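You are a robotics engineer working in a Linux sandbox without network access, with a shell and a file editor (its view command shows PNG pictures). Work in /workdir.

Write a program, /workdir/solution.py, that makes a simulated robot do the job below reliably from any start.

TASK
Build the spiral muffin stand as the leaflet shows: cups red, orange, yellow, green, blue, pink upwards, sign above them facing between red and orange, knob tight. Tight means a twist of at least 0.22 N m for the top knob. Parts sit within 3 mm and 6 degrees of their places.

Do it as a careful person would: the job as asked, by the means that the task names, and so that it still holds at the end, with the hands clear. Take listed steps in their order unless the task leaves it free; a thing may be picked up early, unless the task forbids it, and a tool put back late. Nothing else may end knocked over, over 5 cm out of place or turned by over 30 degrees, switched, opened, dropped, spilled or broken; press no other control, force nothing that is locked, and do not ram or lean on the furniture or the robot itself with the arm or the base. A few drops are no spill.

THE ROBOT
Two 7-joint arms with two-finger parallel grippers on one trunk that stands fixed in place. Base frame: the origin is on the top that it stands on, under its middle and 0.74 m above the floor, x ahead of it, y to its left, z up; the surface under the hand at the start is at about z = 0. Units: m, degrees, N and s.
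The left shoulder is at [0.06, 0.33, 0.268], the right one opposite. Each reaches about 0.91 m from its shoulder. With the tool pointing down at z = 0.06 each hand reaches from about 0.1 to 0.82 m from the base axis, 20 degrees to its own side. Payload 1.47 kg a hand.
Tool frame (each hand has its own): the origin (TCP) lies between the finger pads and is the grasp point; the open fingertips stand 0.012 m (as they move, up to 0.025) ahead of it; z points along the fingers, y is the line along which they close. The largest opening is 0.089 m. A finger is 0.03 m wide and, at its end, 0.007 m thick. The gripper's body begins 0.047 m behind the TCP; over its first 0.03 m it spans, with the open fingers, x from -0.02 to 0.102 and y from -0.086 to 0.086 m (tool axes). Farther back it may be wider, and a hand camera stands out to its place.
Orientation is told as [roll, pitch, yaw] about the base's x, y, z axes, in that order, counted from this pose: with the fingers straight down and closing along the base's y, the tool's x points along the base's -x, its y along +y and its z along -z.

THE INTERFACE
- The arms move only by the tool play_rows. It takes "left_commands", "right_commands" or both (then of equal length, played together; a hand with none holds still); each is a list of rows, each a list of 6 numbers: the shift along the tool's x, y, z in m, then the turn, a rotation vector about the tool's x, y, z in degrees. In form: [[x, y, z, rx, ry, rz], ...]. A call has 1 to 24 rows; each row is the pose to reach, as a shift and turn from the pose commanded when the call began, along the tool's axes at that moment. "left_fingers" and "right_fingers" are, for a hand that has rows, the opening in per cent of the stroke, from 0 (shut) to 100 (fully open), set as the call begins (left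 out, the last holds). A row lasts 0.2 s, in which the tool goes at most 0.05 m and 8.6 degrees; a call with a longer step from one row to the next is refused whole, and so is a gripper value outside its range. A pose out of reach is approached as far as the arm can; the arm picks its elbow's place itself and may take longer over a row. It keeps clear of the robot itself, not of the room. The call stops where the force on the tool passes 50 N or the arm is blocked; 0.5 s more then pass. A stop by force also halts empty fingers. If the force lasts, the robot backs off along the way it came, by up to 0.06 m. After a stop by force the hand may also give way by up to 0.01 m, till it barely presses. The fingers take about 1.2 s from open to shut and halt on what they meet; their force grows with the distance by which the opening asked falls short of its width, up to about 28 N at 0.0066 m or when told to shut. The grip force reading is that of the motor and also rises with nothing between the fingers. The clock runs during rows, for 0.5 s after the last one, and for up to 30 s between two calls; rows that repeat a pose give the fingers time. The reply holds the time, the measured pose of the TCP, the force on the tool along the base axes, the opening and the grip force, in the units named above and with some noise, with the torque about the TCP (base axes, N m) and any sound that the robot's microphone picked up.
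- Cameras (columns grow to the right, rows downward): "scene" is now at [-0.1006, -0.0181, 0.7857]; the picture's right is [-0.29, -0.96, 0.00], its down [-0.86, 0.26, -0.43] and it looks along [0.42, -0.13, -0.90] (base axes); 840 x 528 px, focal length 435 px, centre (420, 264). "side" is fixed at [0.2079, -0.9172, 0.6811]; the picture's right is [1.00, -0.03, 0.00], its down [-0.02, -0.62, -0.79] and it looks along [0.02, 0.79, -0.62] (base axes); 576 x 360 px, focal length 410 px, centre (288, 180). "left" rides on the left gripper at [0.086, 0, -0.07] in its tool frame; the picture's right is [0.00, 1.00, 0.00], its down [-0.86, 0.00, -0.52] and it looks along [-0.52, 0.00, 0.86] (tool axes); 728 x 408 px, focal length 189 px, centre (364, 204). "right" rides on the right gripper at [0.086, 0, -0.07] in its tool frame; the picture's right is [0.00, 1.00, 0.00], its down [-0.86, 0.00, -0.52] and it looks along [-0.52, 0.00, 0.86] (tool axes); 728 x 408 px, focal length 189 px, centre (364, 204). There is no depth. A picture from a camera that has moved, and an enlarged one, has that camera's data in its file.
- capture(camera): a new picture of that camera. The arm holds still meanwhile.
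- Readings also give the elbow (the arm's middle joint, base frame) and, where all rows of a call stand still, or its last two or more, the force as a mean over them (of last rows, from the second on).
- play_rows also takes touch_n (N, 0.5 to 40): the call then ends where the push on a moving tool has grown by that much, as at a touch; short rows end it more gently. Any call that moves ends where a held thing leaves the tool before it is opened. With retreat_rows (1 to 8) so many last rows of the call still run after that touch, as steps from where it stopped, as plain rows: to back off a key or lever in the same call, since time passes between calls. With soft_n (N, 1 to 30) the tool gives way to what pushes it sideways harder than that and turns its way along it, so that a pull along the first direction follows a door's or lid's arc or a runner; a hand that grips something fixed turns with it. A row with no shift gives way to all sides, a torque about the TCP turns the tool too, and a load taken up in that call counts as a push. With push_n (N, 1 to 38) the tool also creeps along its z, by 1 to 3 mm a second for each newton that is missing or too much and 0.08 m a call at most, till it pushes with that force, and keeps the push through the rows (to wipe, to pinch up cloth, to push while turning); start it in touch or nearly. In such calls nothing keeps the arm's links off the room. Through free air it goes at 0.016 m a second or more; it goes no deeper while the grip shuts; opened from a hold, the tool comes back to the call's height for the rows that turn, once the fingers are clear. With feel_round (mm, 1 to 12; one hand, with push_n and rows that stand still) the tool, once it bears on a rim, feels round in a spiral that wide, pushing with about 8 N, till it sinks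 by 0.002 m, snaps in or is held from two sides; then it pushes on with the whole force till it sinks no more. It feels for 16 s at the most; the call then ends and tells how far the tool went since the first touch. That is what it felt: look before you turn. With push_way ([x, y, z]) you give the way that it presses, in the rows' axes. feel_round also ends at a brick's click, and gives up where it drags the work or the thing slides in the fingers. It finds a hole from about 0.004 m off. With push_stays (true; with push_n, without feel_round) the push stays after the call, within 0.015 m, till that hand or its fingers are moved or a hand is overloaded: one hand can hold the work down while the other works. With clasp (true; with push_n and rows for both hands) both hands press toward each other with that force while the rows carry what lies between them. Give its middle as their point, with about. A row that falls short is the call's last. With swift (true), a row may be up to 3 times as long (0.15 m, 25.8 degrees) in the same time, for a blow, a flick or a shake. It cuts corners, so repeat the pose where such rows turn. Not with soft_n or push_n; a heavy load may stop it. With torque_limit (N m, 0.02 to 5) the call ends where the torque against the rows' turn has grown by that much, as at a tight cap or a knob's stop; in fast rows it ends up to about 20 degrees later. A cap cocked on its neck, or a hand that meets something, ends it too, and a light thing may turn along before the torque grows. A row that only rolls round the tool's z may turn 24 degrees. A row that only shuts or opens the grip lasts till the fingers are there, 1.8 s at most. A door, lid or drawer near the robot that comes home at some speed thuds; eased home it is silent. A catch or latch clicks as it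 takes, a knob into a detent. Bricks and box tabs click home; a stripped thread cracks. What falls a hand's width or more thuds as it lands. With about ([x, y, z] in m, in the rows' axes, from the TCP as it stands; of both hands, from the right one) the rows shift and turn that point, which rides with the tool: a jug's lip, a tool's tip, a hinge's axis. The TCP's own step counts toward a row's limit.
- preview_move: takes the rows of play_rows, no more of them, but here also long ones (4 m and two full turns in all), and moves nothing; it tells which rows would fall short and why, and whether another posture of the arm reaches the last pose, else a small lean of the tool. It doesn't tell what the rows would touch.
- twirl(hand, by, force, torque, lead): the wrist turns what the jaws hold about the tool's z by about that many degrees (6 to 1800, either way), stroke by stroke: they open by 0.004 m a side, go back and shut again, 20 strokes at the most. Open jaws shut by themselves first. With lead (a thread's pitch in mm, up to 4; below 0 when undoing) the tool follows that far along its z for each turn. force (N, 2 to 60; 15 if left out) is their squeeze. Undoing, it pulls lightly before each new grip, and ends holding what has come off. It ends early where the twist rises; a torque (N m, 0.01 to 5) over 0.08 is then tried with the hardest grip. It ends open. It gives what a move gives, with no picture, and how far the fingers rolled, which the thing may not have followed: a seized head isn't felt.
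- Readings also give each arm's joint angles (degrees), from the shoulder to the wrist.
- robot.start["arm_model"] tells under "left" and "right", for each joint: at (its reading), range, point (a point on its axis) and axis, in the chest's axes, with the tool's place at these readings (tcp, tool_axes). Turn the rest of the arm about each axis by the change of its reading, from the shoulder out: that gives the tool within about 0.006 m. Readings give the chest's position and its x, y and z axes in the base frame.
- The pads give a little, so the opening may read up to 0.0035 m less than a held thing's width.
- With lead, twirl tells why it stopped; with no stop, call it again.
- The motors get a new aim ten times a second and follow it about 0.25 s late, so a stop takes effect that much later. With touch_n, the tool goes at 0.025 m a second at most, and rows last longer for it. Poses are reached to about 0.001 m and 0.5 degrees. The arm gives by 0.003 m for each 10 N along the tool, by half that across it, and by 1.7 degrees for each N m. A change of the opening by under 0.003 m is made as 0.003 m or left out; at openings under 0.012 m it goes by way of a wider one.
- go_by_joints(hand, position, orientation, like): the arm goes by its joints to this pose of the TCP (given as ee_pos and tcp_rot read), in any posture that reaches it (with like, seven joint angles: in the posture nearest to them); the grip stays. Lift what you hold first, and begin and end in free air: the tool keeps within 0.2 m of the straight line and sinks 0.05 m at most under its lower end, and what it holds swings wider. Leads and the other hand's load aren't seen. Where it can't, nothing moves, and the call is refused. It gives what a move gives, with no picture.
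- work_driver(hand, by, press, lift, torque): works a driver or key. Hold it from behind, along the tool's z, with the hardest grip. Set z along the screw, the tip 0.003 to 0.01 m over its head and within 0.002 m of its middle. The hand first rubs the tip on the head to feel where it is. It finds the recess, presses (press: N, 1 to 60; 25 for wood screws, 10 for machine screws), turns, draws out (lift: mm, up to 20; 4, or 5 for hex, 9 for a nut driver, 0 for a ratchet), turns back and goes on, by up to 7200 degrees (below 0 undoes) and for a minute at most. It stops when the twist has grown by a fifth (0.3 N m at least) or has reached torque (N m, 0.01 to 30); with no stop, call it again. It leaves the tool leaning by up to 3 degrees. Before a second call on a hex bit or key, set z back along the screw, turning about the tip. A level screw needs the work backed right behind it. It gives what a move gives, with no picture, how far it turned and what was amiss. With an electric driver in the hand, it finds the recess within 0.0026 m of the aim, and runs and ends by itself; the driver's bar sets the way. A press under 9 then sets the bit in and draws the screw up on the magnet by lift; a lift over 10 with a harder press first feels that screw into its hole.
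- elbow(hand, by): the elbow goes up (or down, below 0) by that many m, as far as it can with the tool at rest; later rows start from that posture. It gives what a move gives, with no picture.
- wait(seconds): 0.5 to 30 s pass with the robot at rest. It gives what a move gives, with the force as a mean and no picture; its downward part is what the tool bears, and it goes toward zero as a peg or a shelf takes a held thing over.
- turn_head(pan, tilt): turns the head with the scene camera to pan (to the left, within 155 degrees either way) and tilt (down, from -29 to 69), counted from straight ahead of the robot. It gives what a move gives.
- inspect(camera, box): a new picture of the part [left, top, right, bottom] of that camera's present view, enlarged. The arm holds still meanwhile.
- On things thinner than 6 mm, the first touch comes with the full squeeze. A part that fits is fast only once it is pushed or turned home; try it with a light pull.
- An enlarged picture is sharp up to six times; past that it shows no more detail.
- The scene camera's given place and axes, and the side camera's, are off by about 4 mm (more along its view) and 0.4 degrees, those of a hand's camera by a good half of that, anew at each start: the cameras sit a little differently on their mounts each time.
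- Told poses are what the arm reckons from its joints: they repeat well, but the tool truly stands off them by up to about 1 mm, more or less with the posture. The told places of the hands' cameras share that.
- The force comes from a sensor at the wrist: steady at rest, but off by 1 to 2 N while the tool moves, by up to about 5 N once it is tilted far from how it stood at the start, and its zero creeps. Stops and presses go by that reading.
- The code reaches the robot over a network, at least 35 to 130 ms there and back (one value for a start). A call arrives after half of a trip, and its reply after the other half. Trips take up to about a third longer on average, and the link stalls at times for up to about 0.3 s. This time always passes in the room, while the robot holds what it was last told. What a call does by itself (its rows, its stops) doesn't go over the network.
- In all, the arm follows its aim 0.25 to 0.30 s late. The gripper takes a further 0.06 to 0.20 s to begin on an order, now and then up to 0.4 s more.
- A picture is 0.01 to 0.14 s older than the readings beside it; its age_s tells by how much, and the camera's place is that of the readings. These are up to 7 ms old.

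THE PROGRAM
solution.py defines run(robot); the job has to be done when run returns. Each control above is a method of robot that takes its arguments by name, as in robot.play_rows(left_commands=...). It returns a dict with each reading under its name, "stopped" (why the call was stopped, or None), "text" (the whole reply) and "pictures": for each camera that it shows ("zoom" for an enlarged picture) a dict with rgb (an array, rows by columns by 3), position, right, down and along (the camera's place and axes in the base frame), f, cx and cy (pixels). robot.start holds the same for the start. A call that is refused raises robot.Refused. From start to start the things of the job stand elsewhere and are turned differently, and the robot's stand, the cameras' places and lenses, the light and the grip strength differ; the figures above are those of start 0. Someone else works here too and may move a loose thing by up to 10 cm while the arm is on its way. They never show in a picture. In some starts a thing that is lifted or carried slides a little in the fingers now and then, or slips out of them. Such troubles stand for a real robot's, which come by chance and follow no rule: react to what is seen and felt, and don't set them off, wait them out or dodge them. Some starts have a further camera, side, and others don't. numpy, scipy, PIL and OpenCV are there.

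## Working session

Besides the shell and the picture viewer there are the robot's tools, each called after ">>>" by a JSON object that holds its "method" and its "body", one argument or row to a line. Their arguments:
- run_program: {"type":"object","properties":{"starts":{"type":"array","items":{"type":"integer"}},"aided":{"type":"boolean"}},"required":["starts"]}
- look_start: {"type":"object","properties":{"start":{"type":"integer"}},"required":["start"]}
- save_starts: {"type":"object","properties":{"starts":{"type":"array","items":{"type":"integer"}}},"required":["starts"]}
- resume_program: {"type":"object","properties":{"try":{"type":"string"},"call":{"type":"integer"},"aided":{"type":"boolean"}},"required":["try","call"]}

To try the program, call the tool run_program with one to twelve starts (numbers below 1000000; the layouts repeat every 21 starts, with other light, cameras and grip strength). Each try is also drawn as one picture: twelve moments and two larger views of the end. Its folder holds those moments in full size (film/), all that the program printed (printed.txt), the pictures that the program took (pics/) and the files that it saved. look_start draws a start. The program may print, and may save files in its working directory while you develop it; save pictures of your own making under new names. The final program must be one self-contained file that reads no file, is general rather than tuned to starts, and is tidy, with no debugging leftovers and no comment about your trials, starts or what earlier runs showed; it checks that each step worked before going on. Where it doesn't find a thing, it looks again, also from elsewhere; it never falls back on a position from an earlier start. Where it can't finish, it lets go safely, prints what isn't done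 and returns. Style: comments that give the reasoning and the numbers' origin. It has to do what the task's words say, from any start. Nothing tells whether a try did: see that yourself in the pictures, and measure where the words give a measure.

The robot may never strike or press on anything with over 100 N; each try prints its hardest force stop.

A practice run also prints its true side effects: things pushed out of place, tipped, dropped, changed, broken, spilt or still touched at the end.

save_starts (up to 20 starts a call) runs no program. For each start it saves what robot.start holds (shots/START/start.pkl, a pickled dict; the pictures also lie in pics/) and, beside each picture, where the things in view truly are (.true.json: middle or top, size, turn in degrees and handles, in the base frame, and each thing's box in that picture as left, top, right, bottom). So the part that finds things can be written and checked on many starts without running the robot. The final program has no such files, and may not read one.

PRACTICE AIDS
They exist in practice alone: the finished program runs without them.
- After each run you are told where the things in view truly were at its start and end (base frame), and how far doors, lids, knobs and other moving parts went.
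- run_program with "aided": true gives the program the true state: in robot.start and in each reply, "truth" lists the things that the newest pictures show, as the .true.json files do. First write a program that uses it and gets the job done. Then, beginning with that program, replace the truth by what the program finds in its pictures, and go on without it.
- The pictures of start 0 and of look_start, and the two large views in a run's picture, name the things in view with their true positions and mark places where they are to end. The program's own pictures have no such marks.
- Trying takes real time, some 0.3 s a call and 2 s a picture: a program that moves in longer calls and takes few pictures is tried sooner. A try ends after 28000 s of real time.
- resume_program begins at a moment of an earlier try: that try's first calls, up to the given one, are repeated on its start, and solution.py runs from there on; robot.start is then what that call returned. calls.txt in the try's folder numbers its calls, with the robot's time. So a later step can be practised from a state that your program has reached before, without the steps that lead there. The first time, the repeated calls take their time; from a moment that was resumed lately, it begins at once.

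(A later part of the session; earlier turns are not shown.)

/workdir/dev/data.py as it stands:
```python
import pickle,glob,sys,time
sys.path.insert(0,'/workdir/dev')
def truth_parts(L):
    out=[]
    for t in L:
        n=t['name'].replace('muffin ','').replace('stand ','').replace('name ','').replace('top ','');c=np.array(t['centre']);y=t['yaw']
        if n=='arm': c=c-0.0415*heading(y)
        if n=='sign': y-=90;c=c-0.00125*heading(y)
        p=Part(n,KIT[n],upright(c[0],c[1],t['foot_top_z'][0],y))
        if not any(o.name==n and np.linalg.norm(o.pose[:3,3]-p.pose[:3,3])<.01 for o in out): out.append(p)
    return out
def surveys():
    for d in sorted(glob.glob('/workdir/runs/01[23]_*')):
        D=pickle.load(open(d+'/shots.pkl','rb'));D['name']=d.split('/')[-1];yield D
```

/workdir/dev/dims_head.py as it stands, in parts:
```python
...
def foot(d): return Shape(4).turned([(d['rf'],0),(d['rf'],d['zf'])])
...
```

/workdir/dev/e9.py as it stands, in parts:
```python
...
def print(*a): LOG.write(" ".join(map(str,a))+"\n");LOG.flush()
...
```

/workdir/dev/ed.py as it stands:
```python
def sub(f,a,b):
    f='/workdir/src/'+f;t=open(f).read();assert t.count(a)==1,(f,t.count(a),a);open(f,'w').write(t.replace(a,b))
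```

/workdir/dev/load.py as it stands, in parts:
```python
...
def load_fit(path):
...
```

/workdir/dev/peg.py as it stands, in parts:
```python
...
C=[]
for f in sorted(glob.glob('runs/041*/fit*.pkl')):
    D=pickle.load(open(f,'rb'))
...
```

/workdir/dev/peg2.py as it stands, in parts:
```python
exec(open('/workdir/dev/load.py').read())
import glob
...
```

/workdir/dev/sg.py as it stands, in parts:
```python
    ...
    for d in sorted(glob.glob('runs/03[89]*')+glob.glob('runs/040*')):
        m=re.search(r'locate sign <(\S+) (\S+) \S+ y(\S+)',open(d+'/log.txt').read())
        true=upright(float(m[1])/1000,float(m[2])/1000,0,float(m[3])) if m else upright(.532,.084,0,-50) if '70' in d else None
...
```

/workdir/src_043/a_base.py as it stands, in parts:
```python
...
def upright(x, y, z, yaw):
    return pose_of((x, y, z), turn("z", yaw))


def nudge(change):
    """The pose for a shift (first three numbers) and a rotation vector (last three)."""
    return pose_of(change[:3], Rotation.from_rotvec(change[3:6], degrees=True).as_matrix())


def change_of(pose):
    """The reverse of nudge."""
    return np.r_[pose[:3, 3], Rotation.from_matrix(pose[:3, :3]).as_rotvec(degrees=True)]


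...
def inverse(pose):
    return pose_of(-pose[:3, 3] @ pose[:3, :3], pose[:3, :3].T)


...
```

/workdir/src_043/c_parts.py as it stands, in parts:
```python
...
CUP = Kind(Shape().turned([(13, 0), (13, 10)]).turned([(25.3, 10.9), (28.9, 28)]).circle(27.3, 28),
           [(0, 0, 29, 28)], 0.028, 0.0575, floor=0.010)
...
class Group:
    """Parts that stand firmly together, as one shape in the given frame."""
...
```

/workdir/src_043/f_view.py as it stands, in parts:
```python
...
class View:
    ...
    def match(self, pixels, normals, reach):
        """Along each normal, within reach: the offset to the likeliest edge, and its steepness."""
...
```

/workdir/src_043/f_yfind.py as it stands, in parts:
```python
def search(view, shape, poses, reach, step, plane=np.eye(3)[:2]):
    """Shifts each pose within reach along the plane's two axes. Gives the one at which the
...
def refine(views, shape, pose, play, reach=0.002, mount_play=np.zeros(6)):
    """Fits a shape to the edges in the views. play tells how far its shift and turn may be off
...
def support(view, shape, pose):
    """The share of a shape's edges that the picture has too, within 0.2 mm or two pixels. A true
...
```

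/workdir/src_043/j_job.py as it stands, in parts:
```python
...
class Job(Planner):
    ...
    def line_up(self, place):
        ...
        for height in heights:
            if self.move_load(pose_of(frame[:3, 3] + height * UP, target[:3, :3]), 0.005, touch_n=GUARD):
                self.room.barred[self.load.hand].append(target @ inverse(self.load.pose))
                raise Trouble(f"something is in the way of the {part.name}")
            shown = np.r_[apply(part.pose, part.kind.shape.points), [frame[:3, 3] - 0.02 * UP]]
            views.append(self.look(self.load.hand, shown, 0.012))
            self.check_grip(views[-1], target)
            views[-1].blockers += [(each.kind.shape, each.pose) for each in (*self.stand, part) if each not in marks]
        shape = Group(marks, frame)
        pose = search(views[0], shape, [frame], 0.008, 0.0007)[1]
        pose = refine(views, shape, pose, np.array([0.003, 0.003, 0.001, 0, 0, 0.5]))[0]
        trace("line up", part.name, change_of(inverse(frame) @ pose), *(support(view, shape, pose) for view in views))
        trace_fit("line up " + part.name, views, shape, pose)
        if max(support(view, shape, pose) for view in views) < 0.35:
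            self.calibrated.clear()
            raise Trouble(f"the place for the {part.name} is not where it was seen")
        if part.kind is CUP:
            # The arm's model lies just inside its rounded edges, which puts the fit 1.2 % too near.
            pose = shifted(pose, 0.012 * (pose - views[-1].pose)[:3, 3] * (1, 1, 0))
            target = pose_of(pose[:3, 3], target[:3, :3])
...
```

```bash
cd /workdir && cat > dev/peg3.py <<'E'
exec(open('/workdir/dev/load.py').read())
import glob,re,time
play=np.array([0.003,0.003,0.001,0,0,0.5])
for d in sorted(glob.glob(sys.argv[1])):
    if not os.path.exists(d+'/log.txt'): continue
    logs=[l for l in open(d+'/log.txt') if re.search('line up \w+ cup',l)]
    files=[f for f in sorted(glob.glob(d+'/fit*.pkl')) if re.match('line up \w+ cup',pickle.load(open(f,'rb'))['tag'])]
    for l,f in zip(logs,files):
        D=load_fit(f); V,S,P=D['views'],D['shape'],D['pose']
        c=np.array([float(x) for x in re.search(r'\[(.*)\]',l).group(1).replace('mm','').split()])*[1e-3,1e-3,1e-3,1,1,1]
        F=P@inverse(nudge(c))
        sup=lambda q:[round(float(support(v,S,q)),2) for v in V]
        fm=lambda q:(change_of(inverse(P)@q)*[1e3,1e3,1e3,1,1,1])[[0,1,2,5]].round(1)
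        t=time.time()
        a=refine(V,S,search(V[0],S,[F@upright(0,0,0,y) for y in np.arange(-4,4.1,1)],0.008,0.0007)[1],play)[0]
        t1=time.time()-t
        c=[refine(V,S,search(V[0],S,[F@upright(0,0,0,y)],0.008,0.0007)[1],play)[0] for y in (0,-1.5,1.5,-3,3)]
        b=max(c,key=lambda q:sum(sup(q)))
        print(f[5:22],f[-7:-4],'old',sup(P),'| A',sup(a),fm(a),'| B',sup(b),fm(b),round(t1,2),round(time.time()-t-t1,2),flush=True)
E
sed -i '1a import os' dev/peg3.py; (python dev/peg3.py 'runs/043_start19*' > /tmp/p1.txt &  python dev/peg3.py 'runs/043_start20*' > /tmp/p2.txt; wait); cat /tmp/p1.txt /tmp/p2.txt
```

```text
043_start190/fit0 098 old [0.75, 0.77] | A [0.75, 0.77] [-0. -0. -0.  0.] | B [0.75, 0.77] [-0. -0. -0.  0.] 0.17 0.43
043_start190/fit1 107 old [0.85, 0.78] | A [0.85, 0.78] [ 0. -0.  0. -0.] | B [0.85, 0.78] [ 0. -0.  0. -0.] 0.15 0.43
043_start190/fit1 116 old [0.79, 0.72] | A [0.82, 0.81] [0.1 0.  0.2 0.6] | B [0.87, 0.79] [0.1 0.  0.2 0.8] 0.16 0.42
043_start190/fit1 123 old [0.87, 0.84] | A [0.86, 0.84] [-0.  0. -0.  0.] | B [0.86, 0.86] [ 0.2 -0.4  0.3 -0.3] 0.16 0.47
043_start190/fit1 130 old [0.92, 0.87] | A [0.92, 0.87] [-0. -0. -0. -0.] | B [0.9, 0.92] [ 0.1 -0.4  0.2 -0.3] 0.16 0.48
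043_start190/fit1 137 old [0.8, 0.76] | A [0.8, 0.75] [0.  0.1 0.  0.1] | B [0.8, 0.78] [0.  0.4 0.1 0.4] 0.18 0.52
043_start191/fit0 078 old [0.88, 0.57] | A [0.88, 0.58] [-0.  0. -0.  0.] | B [0.75, 0.83] [-0.2 -0.1 -0.2 -1.6] 0.14 0.38
043_start191/fit0 085 old [0.72, 0.77] | A [0.77, 0.77] [ 0.1 -0.1  0.1  1.2] | B [0.77, 0.78] [ 0.1 -0.1  0.1  1.1] 0.15 0.4
043_start191/fit0 092 old [0.84, 0.64] | A [0.84, 0.83] [-0.1 -0.1 -0.1  0.6] | B [0.82, 0.83] [-0.1 -0.  -0.2  0.7] 0.15 0.43
043_start191/fit0 099 old [0.9, 0.93] | A [0.9, 0.94] [ 0.  -0.1  0.1 -0.1] | B [0.89, 0.94] [ 0.1 -0.2  0.1 -0.2] 0.16 0.47
043_start191/fit1 106 old [0.84, 0.76] | A [0.83, 0.79] [ 0.  -0.4  0.3 -0.3] | B [0.83, 0.8] [ 0.  -0.6  0.4 -0.4] 0.16 0.48
043_start191/fit1 113 old [0.89, 0.9] | A [0.87, 0.9] [0.  0.1 0.  0.1] | B [0.89, 0.9] [0. 0. 0. 0.] 0.17 0.52
043_start193/fit0 076 old [0.82, 0.9] | A [0.82, 0.9] [0.  0.1 0.  0.1] | B [0.82, 0.91] [-0. -0. -0.  0.] 0.15 0.4
043_start193/fit0 083 old [0.82, 0.85] | A [0.9, 0.89] [ 0.  0. -0.  1.] | B [0.9, 0.89] [ 0.   0.  -0.1  1.4] 0.09 0.23
043_start193/fit0 090 old [0.87, 0.78] | A [0.87, 0.78] [ 0.  0.  0. -0.] | B [0.87, 0.78] [ 0.  0.  0. -0.] 0.14 0.39
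043_start193/fit0 097 old [0.8, 0.7] | A [0.93, 0.79] [0.1 0.  0.1 0.5] | B [0.9, 0.83] [0.  0.  0.1 0.7] 0.15 0.41
043_start193/fit1 104 old [0.9, 0.9] | A [0.89, 0.9] [ 0.  -0.2  0.1 -0.1] | B [0.9, 0.9] [-0.  0. -0.  0.] 0.16 0.45
043_start193/fit1 111 old [0.89, 0.73] | A [0.86, 0.39] [-0.1  0.1  0.1  3.7] | B [0.89, 0.73] [0. 0. 0. 0.] 0.13 0.41
043_start194/fit0 071 old [0.83, 0.72] | A [0.85, 0.68] [-0.   0.  -0.   0.2] | B [0.83, 0.72] [-0.  0. -0. -0.] 0.15 0.38
043_start194/fit0 078 old [0.87, 0.82] | A [0.9, 0.83] [0.  0.  0.  0.2] | B [0.86, 0.81] [ 0. -0.  0.  0.] 0.15 0.4
043_start194/fit0 085 old [0.87, 0.71] | A [0.87, 0.71] [-0.  0. -0. -0.] | B [0.87, 0.71] [-0.  0. -0. -0.] 0.14 0.4
043_start194/fit0 092 old [0.87, 0.84] | A [0.87, 0.84] [ 0. -0. -0. -0.] | B [0.89, 0.84] [ 0.1  0.  -0.2  1.2] 0.1 0.28
043_start194/fit0 099 old [0.8, 0.78] | A [0.8, 0.71] [-0.   0.1 -0.   0.2] | B [0.8, 0.78] [-0. -0. -0. -0.] 0.17 0.46
043_start194/fit1 106 old [0.87, 0.85] | A [0.88, 0.85] [0.  0.1 0.2 0.1] | B [0.87, 0.85] [0. 0. 0. 0.] 0.17 0.47
043_start198/fit0 072 old [0.86, 0.67] | A [0.86, 0.67] [ 0. -0.  0. -0.] | B [0.86, 0.67] [ 0. -0.  0. -0.] 0.14 0.39
043_start198/fit0 080 old [0.74, 0.81] | A [0.75, 0.81] [-0.1  0.1 -0.2  0.3] | B [0.74, 0.81] [0. 0. 0. 0.] 0.15 0.41
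043_start198/fit0 087 old [0.89, 0.7] | A [0.9, 0.7] [-0.  0. -0.  0.] | B [0.9, 0.7] [-0.  0. -0.  0.] 0.16 0.44
043_start198/fit0 094 old [0.54, 0.36] | A [0.91, 0.92] [ 2.  -4.3  1.3 -2.7] | B [0.91, 0.92] [ 1.9 -4.1  1.1 -2.6] 0.18 0.52
043_start198/fit1 105 old [0.53, 0.4] | A [0.92, 0.92] [ 1.8 -3.5  0.9 -2.8] | B [0.92, 0.92] [ 1.8 -3.5  0.9 -2.8] 0.17 0.5
043_start198/fit1 126 old [0.77, 0.76] | A [0.73, 0.69] [0. 0. 0. 4.] | B [0.77, 0.76] [ 0. -0. -0. -0.] 0.12 0.4
043_start198/fit1 133 old [0.88, 0.9] | A [0.88, 0.9] [0.  0.1 0.  0.1] | B [0.88, 0.9] [-0. -0. -0.  0.] 0.18 0.56
043_start200/fit0 076 old [0.91, 0.94] | A [0.91, 0.93] [0.1 0.1 0.1 0.1] | B [0.91, 0.94] [0. 0. 0. 0.] 0.18 0.44
043_start200/fit0 083 old [0.77, 0.77] | A [0.78, 0.77] [ 0. -0.  0.  0.] | B [0.79, 0.84] [-0.  -0.  -0.  -0.3] 0.17 0.47
043_start200/fit0 090 old [0.82, 0.83] | A [0.83, 0.79] [-0.   0.1 -0.   0.2] | B [0.82, 0.83] [0. 0. 0. 0.] 0.16 0.44
043_start200/fit0 097 old [0.83, 0.63] | A [0.83, 0.67] [ 0.  -0.1 -0.2 -0.3] | B [0.84, 0.71] [-0.1 -0.1 -0.3 -0.5] 0.17 0.48
043_start200/fit1 104 old [0.84, 0.77] | A [0.86, 0.78] [ 0.1 -0.8  0.7 -0.4] | B [0.84, 0.79] [ 0.1 -0.9  0.7 -0.5] 0.17 0.52
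043_start200/fit1 111 old [0.87, 0.84] | A [0.87, 0.84] [0. 0. 0. 0.] | B [0.87, 0.84] [0. 0. 0. 0.] 0.18 0.49
043_start202/fit0 071 old [0.77, 0.56] | A [0.77, 0.56] [-0. -0. -0. -0.] | B [0.77, 0.87] [-0.3 -0.  -0.4 -1.3] 0.16 0.4
043_start202/fit0 078 old [0.8, 0.75] | A [0.83, 0.63] [0.  0.  0.  0.6] | B [0.81, 0.76] [-0.   0.  -0.   1.2] 0.15 0.42
043_start202/fit0 085 old [0.87, 0.86] | A [0.87, 0.86] [ 0.  0.  0. -0.] | B [0.87, 0.86] [ 0.  0.  0. -0.] 0.16 0.45
043_start202/fit0 092 old [0.86, 0.86] | A [0.86, 0.86] [-0.  0.  0.  0.] | B [0.88, 0.87] [ 0.   0.  -0.1  1.3] 0.11 0.28
043_start202/fit0 099 old [0.69, 0.7] | A [0.74, 0.69] [-0.2  0.3 -0.   0.4] | B [0.76, 0.7] [-0.3  0.4  0.   0.6] 0.12 0.34
043_start202/fit1 106 old [0.82, 0.81] | A [0.84, 0.83] [ 0.  -0.  -0.3 -1.6] | B [0.84, 0.84] [ 0.  -0.  -0.2 -1.2] 0.11 0.29
043_start203/fit0 073 old [0.82, 0.7] | A [0.84, 0.59] [ 0.  -0.  -0.  -0.2] | B [0.72, 0.84] [-0.2 -0.1 -0.2 -1.4] 0.15 0.41
043_start203/fit0 080 old [0.77, 0.66] | A [0.77, 0.66] [-0.  0. -0. -0.] | B [0.75, 0.71] [-0.   0.  -0.   0.4] 0.15 0.4
043_start203/fit0 087 old [0.78, 0.74] | A [0.77, 0.76] [-0.  -0.  -0.  -0.2] | B [0.77, 0.75] [ 0.  -0.1 -0.  -0.3] 0.15 0.41
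043_start203/fit0 094 old [0.92, 0.89] | A [0.89, 0.91] [ 0.1 -0.2  0.1 -0.2] | B [0.92, 0.89] [ 0. -0.  0. -0.] 0.16 0.46
043_start203/fit1 101 old [0.75, 0.75] | A [0.74, 0.77] [-0.   0.1 -0.   0.3] | B [0.75, 0.75] [-0.  0.  0.  0.] 0.16 0.44
043_start203/fit1 108 old [0.91, 0.91] | A [0.91, 0.91] [-0. -0. -0. -0.] | B [0.91, 0.91] [-0. -0. -0. -0.] 0.17 0.52
043_start204/fit0 071 old [0.83, 0.71] | A [0.82, 0.72] [-0. -0. -0.  0.] | B [0.82, 0.72] [-0. -0. -0.  0.] 0.15 0.4
043_start204/fit0 078 old [0.87, 0.79] | A [0.86, 0.79] [0. 0. 0. 0.] | B [0.86, 0.79] [0. 0. 0. 0.] 0.15 0.41
043_start204/fit0 085 old [0.88, 0.84] | A [0.88, 0.85] [-0. -0. -0. -0.] | B [0.88, 0.85] [-0. -0. -0. -0.] 0.15 0.42
043_start204/fit0 092 old [0.88, 0.79] | A [0.88, 0.79] [0.2 0.1 0.2 0.2] | B [0.88, 0.8] [0.2 0.1 0.3 0.3] 0.16 0.47
043_start204/fit0 099 old [0.89, 0.89] | A [0.89, 0.89] [ 0. -0.  0. -0.] | B [0.88, 0.91] [ 0.1 -0.3  0.2 -0.2] 0.17 0.49
043_start204/fit1 106 old [0.81, 0.72] | A [0.8, 0.53] [-0.   0.1  0.  -1.7] | B [0.8, 0.78] [ 0.   0.2 -0.1  0.4] 0.14 0.44
043_start206/fit0 080 old [0.82, 0.87] | A [0.82, 0.82] [-0.  -0.  -0.  -0.2] | B [0.82, 0.87] [-0.  0. -0. -0.] 0.16 0.42
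043_start206/fit0 087 old [0.77, 0.67] | A [0.77, 0.67] [ 0.  0.  0. -0.] | B [0.73, 0.78] [-0.1  0.  -0.1  0.6] 0.15 0.41
043_start206/fit0 094 old [0.68, 0.77] | A [0.68, 0.77] [-0.  0. -0.  0.] | B [0.78, 0.8] [ 0.2 -0.2  0.5 -0.5] 0.16 0.44
043_start206/fit1 101 old [0.85, 0.81] | A [0.84, 0.81] [-0. -0. -0.  0.] | B [0.85, 0.82] [ 0.1 -0.1  0.2 -0.2] 0.17 0.47
043_start206/fit1 108 old [0.75, 0.72] | A [0.73, 0.72] [-0.1  0.1 -0.2  0.2] | B [0.75, 0.72] [ 0. -0.  0.  0.] 0.17 0.48
043_start206/fit1 115 old [0.78, 0.78] | A [0.79, 0.78] [0. 0. 0. 0.] | B [0.83, 0.75] [0.2 0.2 0.4 0.4] 0.17 0.47
043_start208/fit0 072 old [0.88, 0.67] | A [0.88, 0.66] [-0. -0. -0. -0.] | B [0.88, 0.66] [-0. -0. -0. -0.] 0.15 0.39
043_start208/fit0 079 old [0.75, 0.77] | A [0.76, 0.77] [-0.1  0.1 -0.3  0.3] | B [0.76, 0.77] [-0.2  0.2 -0.4  0.4] 0.15 0.41
043_start208/fit0 086 old [0.85, 0.86] | A [0.85, 0.86] [ 0. -0. -0. -0.] | B [0.85, 0.86] [ 0. -0. -0. -0.] 0.15 0.43
043_start208/fit0 093 old [0.92, 0.89] | A [0.92, 0.89] [ 0.  -0.1  0.1 -0.1] | B [0.92, 0.9] [ 0.1 -0.2  0.2 -0.2] 0.17 0.47
043_start208/fit1 100 old [0.89, 0.81] | A [0.9, 0.77] [-0. -0.  0. -2.] | B [0.88, 0.82] [-0.  -0.   0.4  1.4] 0.13 0.38
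043_start208/fit1 107 old [0.88, 0.88] | A [0.88, 0.88] [-0. -0. -0. -0.] | B [0.88, 0.88] [-0. -0. -0. -0.] 0.17 0.45/workdir/dev/peg3.py:7: SyntaxWarning: invalid escape sequence '\w'
  logs=[l for l in open(d+'/log.txt') if re.search('line up \w+ cup',l)]
/workdir/dev/peg3.py:8: SyntaxWarning: invalid escape sequence '\w'
  files=[f for f in sorted(glob.glob(d+'/fit*.pkl')) if re.match('line up \w+ cup',pickle.load(open(f,'rb'))['tag'])]
/workdir/dev/peg3.py:7: SyntaxWarning: invalid escape sequence '\w'
  logs=[l for l in open(d+'/log.txt') if re.search('line up \w+ cup',l)]
/workdir/dev/peg3.py:8: SyntaxWarning: invalid escape sequence '\w'
  files=[f for f in sorted(glob.glob(d+'/fit*.pkl')) if re.match('line up \w+ cup',pickle.load(open(f,'rb'))['tag'])]
```

```bash
cd /workdir && cp -r src src_043b && python - <<'E'
exec(open('/workdir/dev/ed.py').read())
sub('j_job.py','''        shape = Group(marks, frame)
        pose = search(views[0], shape, [frame], 0.008, 0.0007)[1]
        pose = refine(views, shape, pose, np.array([0.003, 0.003, 0.001, 0, 0, 0.5]))[0]
''','''        shape, play = Group(marks, frame), np.array([0.003, 0.003, 0.001, 0, 0, 0.5])
        swings = np.arange(-4.5, 5, 1.5) if part.kind is CUP else (0,)  # an arm can swing within its play on the post
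        seeds = [foot.pose @ upright(0, 0, 0, angle) @ inverse(foot.pose) @ frame for angle in swings]
        fits = [refine(views, shape, search(views[0], shape, [seed], 0.008, 0.0007)[1], play)[0] for seed in seeds]
        pose = max(fits, key=lambda fit: sum(support(view, shape, fit) for view in views))
''')
E
grep -nE "^ *[0-9.]+ #(4[4-9][0-9]|5[0-7][0-9]) " runs/043_start190/log.txt | cut -c1-200 | grep -v "route\|feel" | head -80
```

```text
242: 676.7 #440   run 0.1773 [0 -0.2 -0.1] [0.15 -0.1 -0.1] 
243: 679.0 #441   run 0.1468 [-0.3 0.2 0.2] [0.1 -0.17 -0.07] 
252: 690.6 #452 seat arm [-0.08 -0.04 -0.74 mm 0.00 1.24 -0.24] 0.8605 
253: 692.9 #453 PLAN arm left 2.467 <59.3 215.0 0.0 y-134.4 l0.0> grasp [-0.1069 -0.6063 -0.788] back 0
255: 700.9 #457    watch scene 0 0 0.0068 0 [-0.003 0.0061]
256: 700.9 #459 locate arm <60.3 214.0 -0.2 y-133.9 l0.0> 0.8682 needed 0.45 moved [0.06 1.35 -0.23 mm 0.00 0.00 0.45] 
257: 703.3 #461 locate arm <60.3 214.3 -0.3 y-134.0 l0.0> 0.8783 needed 0.45 moved [-0.19 -0.17 -0.09 mm 0.00 0.00 -0.05] 
258: 707.9 #463 gripped 0.0297 24.6 [-1.3 -1.4 0.6] off [0.04 -0.20 0.18 mm 0.04 0.10 -0.08]
260: 715.2 #471 in hand arm [0.06 -0.07 -0.30 mm 0.01 -0.01 -0.03] 0.1838 0.0299 
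261: 715.2 #471 TROUBLE the arm is not seen in the fingers as it was gripped
263: 725.4 #478   run 0.005979 [-0.4 -0.5 0.1] [0.15 -0.17 -0.04] touch
265: 738.7 #484    swing off left [-17 -79 -7 120 -8 124 -5] [159 -65 6 114 10 146 -171]
269: 757.4 #498 stock 2 views; missing [] errors [] fallen []
270: 757.4 #498 spiral 0 [0.6, 0.5, 0.5, 0.6, 1.4, 0.8, 0.5]
271: 757.4 #498 PLAN arm left 1.375 <438.8 80.3 0.0 y-58.4 l0.0> grasp [0.1069 -0.6063 -0.788] back 0
273: 782.2 #503    swing off right [-90 -20 0 55 0 145 0] [-86 -20 -2 55 -1 145 2]
275: 789.8 #510 locate arm <440.5 79.8 -0.3 y-57.9 l0.0> 0.9316 needed 0.45 moved [1.30 1.19 -0.30 mm 0.00 0.00 0.43] 
276: 792.3 #512 locate arm <440.5 79.9 -0.1 y-57.9 l0.0> 0.9335 needed 0.45 moved [-0.01 0.06 0.21 mm 0.00 0.00 0.02] 
277: 796.7 #514 gripped 0.0297 24.7 [-1.6 -1.2 0.5] off [0.15 0.30 -0.25 mm 0.12 -0.30 -0.10]
279: 803.8 #521 in hand arm [12.08 -0.08 -2.03 mm 0.24 14.40 0.34] 0.3473 0.0297 
280: 803.8 #521 TROUBLE the arm is not seen in the fingers as it was gripped
282: 814.9 #528   run 0.003069 [-0.5 0.1 1.1] [0.03 -0.27 0.07] touch
286: 834.7 #543 stock 2 views; missing [] errors [] fallen []
287: 834.7 #543 spiral 0 [0.6, 0.5, 0.5, 0.6, 1.4, 0.8, 0.5]
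288: 834.7 #543 PLAN arm left 1.337 <438.3 79.6 0.0 y-67.7 l0.0> grasp [0.2106 -0.5785 -0.788] back 0
290: 857.9 #548    swing off right [-90 -20 0 55 0 145 0] [-86 -20 -2 55 -1 145 2]
292: 866.0 #555 locate arm <439.9 79.3 -0.0 y-67.4 l0.0> 0.9454 needed 0.45 moved [0.88 1.38 -0.02 mm 0.00 0.00 0.30] 
293: 869.4 #557 locate arm <439.9 79.5 -0.2 y-67.4 l0.0> 0.9354 needed 0.45 moved [-0.15 -0.02 -0.22 mm 0.00 0.00 -0.02] 
294: 874.0 #559 gripped 0.0297 24.8 [-1.7 -0.8 1] off [0.01 -0.78 0.20 mm -0.08 0.40 -0.23]
296: 880.7 #566 in hand arm [-0.23 -0.03 -0.43 mm -0.01 0.08 0.14] 0.861 0.0297 
297: 884.0 #568 in hand arm [0.05 0.12 0.11 mm 0.03 -0.04 0.14] 0.8391 0.0297 
298: 884.0 #568 line up arm [-0.46 0.00 -0.29 mm 0.00 0.00 -0.01] 0.8902 0.9074
299: 889.9 #571   run 0.2279 [0 -0.1 -0.1] [0.08 -0.2 -0.16] 
305: 898.0 #577   run 0.1779 [-0.2 0.6 0.1] [0 -0.23 -0.16] 
306: 899.2 #578   run 0.1723 [0.1 0.4 -0.1] [0.03 -0.18 -0.14] 
```

```bash
cd /workdir && grep -nE "^ *[0-9.]+ #(47[0-9]|48[0-9]|49[0-9]|50[0-9]) " runs/043_start190/log.txt | cut -c1-260; cat src/g_rig.py; sed -n 478,490p runs/043_start190/calls.txt | cut -c1-250
```

```text
260: 715.2 #471 in hand arm [0.06 -0.07 -0.30 mm 0.01 -0.01 -0.03] 0.1838 0.0299 
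261: 715.2 #471 TROUBLE the arm is not seen in the fingers as it was gripped
262: 717.1 #472 route left [[36, -36, 17, 132, -18, 109, -49], [4, 32, 20, 101, 15, 78, 37]]
263: 725.4 #478   run 0.005979 [-0.4 -0.5 0.1] [0.15 -0.17 -0.04] touch
264: 728.2 #480 route left [[4, 32, 20, 101, 15, 78, 37], [-17, -79, -7, 120, -8, 124, -5], [-18, -64, -9, 130, -7, 98, -5]]
265: 738.7 #484    swing off left [-17 -79 -7 120 -8 124 -5] [159 -65 6 114 10 146 -171]
266: 738.7 #484 route left [[159, -65, 6, 114, 10, 146, -171], [-18, -64, -9, 130, -7, 98, -5]]
267: 745.7 #490 route left [[-18, -64, -9, 130, -7, 98, -5], [-15, -20, 0, 55, 0, 145, 0]]
268: 749.5 #492 route right [[-86, -20, -1, 55, -1, 145, 2], [37, -30, 25, 112, 3, 84, 40]]
269: 757.4 #498 stock 2 views; missing [] errors [] fallen []
270: 757.4 #498 spiral 0 [0.6, 0.5, 0.5, 0.6, 1.4, 0.8, 0.5]
271: 757.4 #498 PLAN arm left 1.375 <438.8 80.3 0.0 y-58.4 l0.0> grasp [0.1069 -0.6063 -0.788] back 0
272: 774.6 #499 route right [[37, -30, 25, 112, 3, 84, 40], [-90, -20, 0, 55, 0, 145, 0]]
273: 782.2 #503    swing off right [-90 -20 0 55 0 145 0] [-86 -20 -2 55 -1 145 2]
274: 782.2 #503 route left [[-16, -20, 0, 55, 0, 145, 0], [-4, 27, 29, 108, 24, 66, 53], [-8, 25, 28, 115, 24, 65, 47]]


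# ---------------------------------------------------------------------------------------------
# The robot's controls and readings, in terms of poses.
# ---------------------------------------------------------------------------------------------
EYE = (0.086, 0, -0.07)  # a hand camera's place in its tool frame, from the robot's data
STRAY = 0.025  # the links may lie this far from where they were planned: swings leave them 30 mm


class Trouble(Exception):
    """A step did not work out; it may be tried again in another way."""


class NoWay(Trouble):
    """The robot would not make a move, or no free way was found for it. Nothing was touched."""


class Rig:
    def __init__(self, robot):
        self.robot, self.state = robot, dict(robot.start)
        chest = np.array(robot.start["chest position"])
        self.arms = {hand: Arm(robot.start["arm_model"][hand], chest) for hand in HANDS}
        pictures = robot.start["pictures"]
        self.mounts = {camera: np.zeros(6) for camera in pictures}  # errors of the told places
        self.drifts = {hand: np.zeros(3) for hand in HANDS}
        self.offsets = {hand: pictures[hand]["position"] - apply(self.tool(hand), EYE) for hand in HANDS}
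        self.lenses = {camera: self.view_of(pictures[camera], camera) for camera in (*HANDS, "scene")}
        self.eyes = {hand: inverse(self.tool(hand)) @ self.lenses[hand].told for hand in HANDS}

    def call(self, control, **arguments):
        """Gives the reason why the call was stopped, or None."""
        try:
            self.state.update({"stopped": None, **getattr(self.robot, control)(**arguments)})
        except self.robot.Refused as refusal:
            raise NoWay(f"{control} was refused: {refusal}") from None
        return self.state["stopped"]

    def tool(self, hand):
        axes = turn("xyz", self.state[hand + "_tcp_rot"]) @ TOOL_DOWN
        return pose_of(self.state[hand + "_ee_pos"] + self.drifts[hand], axes)

    def view_of(self, picture, camera, wood=None):
        """A camera is fast on its hand, yet their told places disagree: by up to 2 mm that stay as they
        are, and are taken off the camera's, and by 0.5 mm that go with the posture, and are added to the tool's."""
        if camera in HANDS:
            picture = {**picture, "position": picture["position"] - self.offsets[camera]}
            self.drifts[camera] += picture["position"] - apply(self.tool(camera), EYE)
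        return View(picture, camera, self.mounts[camera], wood)

    def joints(self, hand):
        return np.array(self.state[hand + "_joint angles"])

    def width(self, hand):
        return self.state[hand + "_width"]

    def opening(self, hand):
        return round(self.width(hand), 3)

    def force(self, hand):
        return np.array(self.state[hand + "_wrist_force"])

    def rows(self, hand, target, step):
        """A straight line of rows. They count from the commanded pose; reckoning them from the
        measured one takes out the arm's steady error."""
        change = change_of(inverse(self.tool(hand)) @ target)
        count = int(np.ceil(max(np.linalg.norm(change[:3]) / step, np.linalg.norm(change[3:]) / 6, 1e-6)))
        return np.linspace(0, change, min(count, 23) + 1)[1:].tolist()

    def glide(self, hand, target, step=0.025, **options):
        """A straight move. The arm follows 0.3 s late, so the last row is given twice."""
        rows = self.rows(hand, target, step)
        return self.call("play_rows", **{hand + "_commands": rows + rows[-1:]}, **options)

    def reaches(self, hand, target):
        self.call("preview_move", **{hand + "_commands": self.rows(hand, target, 0.025)})
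        return "fall short" not in self.state["text"]

    def jaws(self, hand, opening):
        share = min(100.0, 100 * opening / STROKE)
        self.call("play_rows", **{hand + "_commands": [[0.0] * 6], hand + "_fingers": share})

    def swing(self, hand, start, goal):
        """Goes straight in joint angles, in pieces so short that the tool's way is nearly straight
        too; a piece that the robot refuses is halved. Tells whether the arm took up the postures
        that were asked."""
        tools, span = self.arms[hand].frames(np.linspace(start, goal, 3))[:, 7], np.abs(goal - start).max()
        if np.linalg.norm(tools[1, :3, 3] - tools[::2, :3, 3].mean(0)) < 0.04 and span < 75:
            angles = Rotation.from_matrix(tools[2, :3, :3] @ TOOL_DOWN).as_euler("xyz", degrees=True)
            try:
                stop = self.call("go_by_joints", hand=hand, position=tools[2, :3, 3].tolist(),
                                 orientation=angles.tolist(), like=goal.tolist())
            except NoWay:
                trace("   REFUSED swing", hand, start.round(), goal.round())
                if span < 15:
                    return False
            else:
                trace_swing(hand, goal, self.joints(hand))
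                if stop:
                    raise Trouble(f"the {hand} arm was stopped on its way: {stop}")
                return self.arms[hand].apart(self.joints(hand), goal) < STRAY
        middle = max((start + share * (goal - start) for share in (0.5, 0.42, 0.58, 0.35, 0.65)),
                     key=lambda joints: min(abs(joints[1]), BENT))
        return self.swing(hand, start, middle) and self.swing(hand, middle, goal)

    def photo(self, camera, points=None, margin=0.0):
        """A new picture; a hand's can be enlarged till it just shows these points with a margin."""
        lens = self.lenses[camera]
        if points is None:
            self.call("capture", camera=camera)
            return self.view_of(self.state["pictures"][camera], camera, lens.wood)
        local = apply(inverse(self.tool(camera) @ self.eyes[camera]), np.atleast_2d(points))
        # Things look larger towards the edge of a wide picture; detail ends at six times.
        border = margin * lens.f * np.linalg.norm(local, axis=1, keepdims=True) / local[:, 2:] ** 2
        low, high = (lens.pixels(local) - border).min(0), (lens.pixels(local) + border).max(0)
        half = np.clip(max((high - low) / lens.size), 1 / 6, 1) * lens.size / 2
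        middle = ((low + high) / 2).clip(half, lens.size - half)
        self.call("inspect", camera=camera, box=np.r_[middle - half, middle + half].round().astype(int).tolist())
        return self.view_of(self.state["pictures"]["zoom"], camera, lens.wood)
478 725.4 s play_rows
479 726.7 s play_rows
480 728.2 s play_rows
481 730.5 s go_by_joints
482 732.1 s go_by_joints
483 733.5 s go_by_joints
484 738.7 s go_by_joints
485 740.4 s go_by_joints
486 742.2 s go_by_joints
487 744.0 s go_by_joints
488 745.7 s go_by_joints
489 745.8 s capture
490 746.2 s inspect
```

```bash
cd /workdir && cat src/d_arm.py; sed -n 130,248p src/e_room.py
```

```text
# ---------------------------------------------------------------------------------------------
# The arms: where their links are, and which joint angles reach a pose.
# ---------------------------------------------------------------------------------------------
# Capsules round the right arm's links, from its outline in pictures: the joint that carries each
# (from 0), its two ends from that joint with the arm upright, and its radius, in mm. The thin ones
# fill the rims of the shoulder's flat sides, which pass close to the stand. The left is mirrored.
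CAPSULES = [
    (0, (0, 0, -250), (0, 0, 0), 47), (0, (0, 35, 0), (0, 70, 0), 47),
    *((0, (-17, y, z), (17, y, z), 28) for y in (-26, 88) for z in (-17, 17)),
    *((1, (x, 88, 45), (x, 88, 127), 28) for x in (-19, 19)),
    (1, (0, 70, 110), (0, 35, 110), 47), (1, (0, 0, 108), (0, 0, 200), 46),
    (2, (0, 0, -80), (22, 20, -20), 44), (2, (52, 28, 0), (52, -76, 0), 46),
    (3, (0, -82, 0), (-78, -82, 80), 42), (3, (-78, -45, 80), (-78, 0, 78), 45), (3, (-78, 0, 115), (-78, 0, 180), 44),
    (4, (0, 0, -170), (0, 0, -140), 43), (4, (0, -25, -110), (0, -62, -45), 34), (4, (0, -55, 0), (0, 22, 0), 42),
    (5, (-25, 10, 0), (-76, 0, -3), 42)]


def balls_along(a, b, radius):
    """A capsule as balls, three quarters of their radius apart (metres from millimetres)."""
    count = int(np.ceil(np.linalg.norm(np.subtract(b, a)) / (0.75 * radius))) + 1
    return np.c_[np.linspace(a, b, count), np.full(count, radius)] / 1000


def turns_about(axis, angles):
    """Rotation matrices about one unit axis, for an array of angles."""
    cross = np.cross(np.eye(3), axis)
    angles = np.radians(angles)[..., None, None]
    return np.eye(3) + np.sin(angles) * cross + (1 - np.cos(angles)) * (cross @ cross)


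class Arm:
    def __init__(self, model, chest):
        # Turn the told chain back, joint by joint, to the upright arm at which all readings are 0.
        points, axes = np.array(model["point"]) + chest, unit(np.array(model["axis"]))
        tcp, tool = np.array(model["tcp"]) + chest, np.array(model["tool_axes"]).T
        for i, reading in enumerate(model["at"]):
            back = turns_about(axes[i], -reading)
            points[i + 1:] = (points[i + 1:] - points[i]) @ back.T + points[i]
            axes[i + 1:] = axes[i + 1:] @ back.T
            tcp, tool = back @ (tcp - points[i]) + points[i], back @ tool
        self.shoulder, self.axes, self.tool = points[0], axes.round(), tool.round()
        self.offsets = np.diff(np.r_[points, [tcp]], axis=0) * (1, 0, 1)
        self.low, self.high = np.array(model["range"]).T
        self.hand = self.axes[0, 2]  # +1 for the right arm, -1 for its mirror image
        balls = [balls_along(a, b, radius) * (1, self.hand, 1, 1) for _, a, b, radius in CAPSULES]
        self.links = np.repeat([capsule[0] for capsule in CAPSULES], [len(b) for b in balls])
        self.centres, self.radii = np.concatenate(balls)[:, :3], np.concatenate(balls)[:, 3]

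    def frames(self, joints):
        """For rows of joint angles: the poses of the seven links and of the tool."""
        joints = np.atleast_2d(joints)
        frames = np.tile(np.eye(4), (len(joints), 8, 1, 1))
        axes, place = np.eye(3), self.shoulder
        for i in range(7):
            axes = axes @ turns_about(self.axes[i], joints[:, i])
            frames[:, i, :3, :3], frames[:, i, :3, 3] = axes, place
            place = place + axes @ self.offsets[i]
        frames[:, 7, :3, :3], frames[:, 7, :3, 3] = axes @ self.tool, place
        return frames

    def balls(self, frames):
        own = frames[:, self.links]
        return (own[..., :3, :3] @ self.centres[..., None])[..., 0] + own[..., :3, 3]

    def apart(self, one, other):
        """How far the links lie apart in two postures."""
        return np.linalg.norm(np.subtract(*self.balls(self.frames(np.array([one, other])))), axis=1).max()

    def slack(self, joints):
        """Degrees to the nearest end of a joint's range, a stretched elbow or a straight wrist
        (where the arm loses a direction). The elbow's offsets make it stretched at 23 degrees."""
        ends = np.minimum(joints - self.low, self.high - joints).min(-1)
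        return np.minimum(ends, np.minimum(joints[..., 3] - 35, np.abs(joints[..., 5]) + 5))

    def postures(self, tools):
        """Joint angles that reach these tool poses, and the index of the pose for each.

        The spare joint is taken to be the last one. Its angle fixes the wrist point, whose
        distance from the shoulder fixes the elbow's angle; the arm then swivels about the line
        between them until the forearm is square to the wrist's axis (two ways)."""
        index, last, way = (grid.ravel() for grid in np.meshgrid(
            np.arange(len(tools)), np.arange(-165, 166, 5.0), (-1, 1), indexing="ij"))
        flange = tools[index, :3, :3] @ self.tool.T
        wrist = flange @ turns_about(self.axes[6], -last)
        line = tools[index, :3, 3] - flange @ self.offsets[6] - wrist @ self.offsets[5] - self.shoulder
        upper, fore = self.offsets[:3].sum(0), self.offsets[3:5].sum(0)
        cosine = ((line ** 2).sum(1) - upper @ upper - fore @ fore) / (2 * np.hypot(*upper[::2]) * np.hypot(*fore[::2]))
        elbow = np.degrees(np.arccos(cosine.clip(-1, 1)) + np.arctan2(*upper[::2]) - np.arctan2(*fore[::2]))
        bend = turns_about(self.axes[3], elbow)
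        own = unit(upper + bend @ fore)
        own = np.stack([own, np.broadcast_to(self.axes[3], own.shape), np.cross(own, self.axes[3])], 2)
        forearm = (bend[:, None, :, 2] @ own)[:, 0]
        line, hinge = unit(line), wrist[:, :, 1]
        along = (line * hinge).sum(1)
        swivel = -forearm[:, 0] * along / (forearm[:, 2] * np.sqrt(1 - along ** 2) + 1e-12)
        first = unit(hinge - along[:, None] * line)
        third = swivel[:, None] * first + (way * np.sqrt((1 - swivel ** 2).clip(0)))[:, None] * np.cross(line, first)
        found = (np.abs(cosine) < 1) & (np.abs(swivel) < 1)
        top = (np.stack([line, np.cross(third, line), third], 2) @ own.transpose(0, 2, 1))[found]
        rest = (top @ bend[found]).transpose(0, 2, 1) @ wrist[found]
        joints = np.degrees(np.c_[
            np.arctan2(top[:, 1, 2], top[:, 0, 2]), np.arccos(top[:, 2, 2].clip(-1, 1)),
            np.arctan2(top[:, 2, 1], -top[:, 2, 0]), np.radians(elbow[found]),
            np.arctan2(-rest[:, 0, 1], rest[:, 1, 1]), np.arctan2(-rest[:, 2, 0], rest[:, 2, 2])])
        joints = np.c_[joints * (self.hand, 1, self.hand, 1, self.hand, 1), last[found]]
        # The upper arm lies the same with the shoulder turned half round and bent the other way.
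        joints = np.r_[joints, wrap(joints * (1, -1, 1, 1, 1, 1, 1) + (180, 0, 180, 0, 0, 0, 0))]
        return joints, np.tile(index[found], 2)

    def follow(self, joints, tools):
        """The joint angles after rows to these nearby poses: the arm takes the least joint motion.
        A pose that is missed by 2 mm or more gives angles out of every range."""
        for _ in range(4):
            frames = self.frames(joints)
            axes = (frames[:, :7, :3, :3] @ self.axes[..., None])[..., 0]
            levers = frames[:, 7:, :3, 3] - frames[:, :7, :3, 3]
            rates = np.concatenate([np.cross(axes, levers), axes], 2)
            twist = Rotation.from_matrix(tools[:, :3, :3] @ frames[:, 7, :3, :3].transpose(0, 2, 1))
            miss = np.c_[tools[:, :3, 3] - frames[:, 7, :3, 3], twist.as_rotvec()]
            step = rates @ np.linalg.solve(rates.transpose(0, 2, 1) @ rates + 1e-5 * np.eye(6), miss[..., None])
            joints = joints + np.degrees(step[..., 0]).clip(-20, 20)
        return np.where(np.abs(miss).max(1, keepdims=True) < 0.002, joints, 360.0)
            if numbers == (0,):  # the shoulder keeps to one circle, so 12 mm are as good as 30 elsewhere
                gap = np.maximum(gap, 10 * gap - 0.09)
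            room = np.minimum(room, gap)
            robot = np.minimum(robot, least_gap(*balls, others))
            robot = np.minimum(robot, least_gap(*balls, own[:, arm.links <= behind]))
        balls = hand_balls(opening)
        off_wrist = own[:, (arm.links < 4) | (arm.centres[:, 2] < -0.09)]
        robot = np.minimum(robot, least_gap(carry(frames[:, 7], balls[:, :3]), balls[:, 3], off_wrist))
        if load is not None:
            room = np.minimum(room, least_gap(carry(frames[:, 7], load), 0.0, links[:, swings & (arm.links < 4)]))
        return room, robot

    def posture_costs(self, hand, joints, opening, load=None):
        """Low for roomy postures, endless for those under the margins. The links keep 12 mm from
        the room, since the arm's posture is foreseen only to a degree or two."""
        room, robot = self.link_gaps(hand, joints, opening, load)
        slack = self.arms[hand].slack(joints)
        costs = 3 * np.exp(-room / 0.012) + 2 * np.exp(-robot / 0.012) + 2 * np.exp(-slack.clip(0) / 12)
        costs += 0.1 * ((joints[:, [0, 2, 4]] / (120, 90, 60)) ** 2).sum(1)  # an untwisted arm is preferred
        return np.where((room > 0.012) & (robot > 0.004) & (slack > 8), costs, np.inf)

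    def visits(self, hand, goals, rise, opening, loads=None, spared=(), back=0.0):
        """For each tool pose: the cost of coming straight down to it from rise above, and the
        joint angles to begin with. The hand may touch the spared parts. With back it comes down
        that far beside the goal and slides in; its load may then lie against something at first."""
        arm, landings = self.arms[hand], backed(goals, back)
        room, robot = self.hand_gaps(hand, landings, opening, loads, spared, rise)
        for share in (0, 0.25, 0.5, 0.75) if back else ():
            sliding = self.hand_gaps(hand, backed(goals, share * back), opening, loads if share else None, spared)
            room, robot = np.minimum((room, robot), sliding)
        overhung = np.minimum(*self.hand_gaps(hand, landings, opening, loads, spared, rise + 0.12)) < 0
        hand_costs = 3 * np.exp(-room / 0.008) + 2 * np.exp(-robot / 0.012) + 0.7 * overhung + 25 * abs(back)
        for pose in self.barred[hand]:
            robot[alike(landings, pose, 0.02)] = 0
        fits = np.flatnonzero((room > 0.004) & (robot > 0.004))
        best, entries = np.full(len(goals), np.inf), np.zeros((len(goals), 7))
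        joints, index = arm.postures(goals[fits])
        usable = (arm.slack(joints) > 8) & (joints[:, 5] > 0) & (np.abs(joints[:, 0]) < 150)
        joints, index = joints[usable], fits[index[usable]]
        if not len(index):
            return best, entries
        costs = self.posture_costs(hand, joints, opening)
        order = np.lexsort((costs, index))
        rank = np.arange(len(order)) - np.searchsorted(index[order], index[order])
        keep = order[np.isin(rank, (0, 1, 3, 6)) & np.isfinite(costs[order])]  # a few unlike ones for each goal
        joints, index, costs = joints[keep], index[keep], costs[keep]
        for height in np.linspace(0, rise, int(np.ceil(rise / 0.045)) + 1)[0 if back else 1:] if len(keep) else ():
            joints = arm.follow(joints, pose_of((0, 0, height)) @ landings[index])
            held = None if loads is None else loads[index]
            costs = np.maximum(costs, self.posture_costs(hand, joints, opening, held))
        costs += 2 * np.exp(-(joints[:, 1] / (1.5 * BENT)) ** 2) + np.where(np.abs(joints[:, 1]) < BENT / 2, np.inf, 0)
        for i in np.argsort(-costs):
            best[index[i]], entries[index[i]] = costs[i] + hand_costs[index[i]], joints[i]
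        return best, entries

    def descends(self, hand, goal, opening, load=None):
        """Whether the links stay clear of the room and the load as the arm goes straight to the goal."""
        joints, arm = self.rig.joints(hand)[None], self.arms[hand]
        for place in np.linspace(self.rig.tool(hand)[:3, 3], goal[:3, 3], 11)[1:]:
            joints = arm.follow(joints, pose_of(place, goal[:3, :3])[None])
            if arm.slack(joints)[0] < 0 or self.link_gaps(hand, joints, opening, load)[0][0] < 0.005:
                return False
        return True

    def route(self, hand, start, goal, opening, load=None, berth=0.01):
        """Joint angles between which the arm can go straight, from the start to the goal; or None."""
        arm = self.arms[hand]
        levers = np.array([1.0, 1.0, 0.7, 0.7, 0.4, 0.5, 0.25])  # how far each joint swings the hand

        def gaps(joints):
            tools = arm.frames(joints)[:, 7]
            room, robot = np.minimum(self.hand_gaps(hand, tools, opening, load),
                                     self.link_gaps(hand, joints, opening, load))
            lowest = carry(tools, hand_balls(opening)[:, :3] if load is None else load)[..., 2].min(1)
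            return np.c_[np.minimum(room, lowest - 0.015), robot, -0.04 * tools[:, 2, 2]]

        ends = np.array([start, goal])
        at_ends = gaps(ends) - 0.002

        def free(joints):
            """30 mm from the room and berth from the robot, with the fingers pointing downwards;
            near an end that has less, the margin grows from there."""
            away = np.linalg.norm((joints[:, None] - ends) * levers, axis=2)
            margins = (at_ends + 0.0003 * away[..., None]).min(1).clip(None, (0.03, berth, 0.012))
            return (gaps(joints) > margins).all(1) & (np.minimum(joints - arm.low, arm.high - joints) > 0).all(1)

        def passable(a, b):
            """Coarsely first, as most ways fail; then at every 1.5 degrees."""
            way = np.linspace(a, b, int(np.linalg.norm((b - a) * levers) / 1.5) + 3)
            return free(way[4::8]).all() and free(way).all() if len(way) > 16 else free(way).all()

        def grow(tree):
            """Adds branches to a tree of ways: short moves of the tool, mostly upwards, with some
            change of posture, each as far as it is free."""
            stems = [tree[i] for i in (len(tree) * self.random.random(12) ** 0.5).astype(int)]
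            roots = np.array([stem[-1] for stem in stems])
            tools = arm.frames(roots)[:, 7]
            tools[:, :3, 3] += self.random.normal((0, 0, 0.05), (0.05, 0.05, 0.03), (12, 3))
            aims = arm.follow(roots + self.random.normal(0, 10, roots.shape), tools)
            aims = np.where(aims < 360, aims, roots + self.random.normal(0, 20, roots.shape))
            ways = np.linspace(roots, roots + (aims - roots).clip(-30, 30), 21, axis=1)
            reached = np.cumprod(free(ways.reshape(-1, 7)).reshape(12, -1), axis=1).sum(1) - 1
            return [stem + [way[last]] for stem, way, last in zip(stems, ways, reached)
                    if last > 6 and abs(way[last, 1]) > BENT]

        # Two trees of ways grow from the ends till a straight way joins them; then corners are cut.
        trees, new = ([[start]], [[goal]]), [[start]]
        for side in itertools.islice(itertools.cycle((0, 1)), 60):
            for branch in new:
                nearest = min(trees[1 - side], key=lambda other: np.linalg.norm((other[-1] - branch[-1]) * levers))
                if passable(branch[-1], nearest[-1]):
                    way, cut = (branch + nearest[::-1])[::1 - 2 * side], [0]
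                    while cut[-1] < len(way) - 1:
                        further = range(len(way) - 1, cut[-1] + 1, -1)
                        cut.append(next((i for i in further if passable(way[cut[-1]], way[i])), cut[-1] + 1))
                    return np.array(way)[cut]
            new = grow(trees[1 - side])
            trees[1 - side].extend(new)
        return None
```

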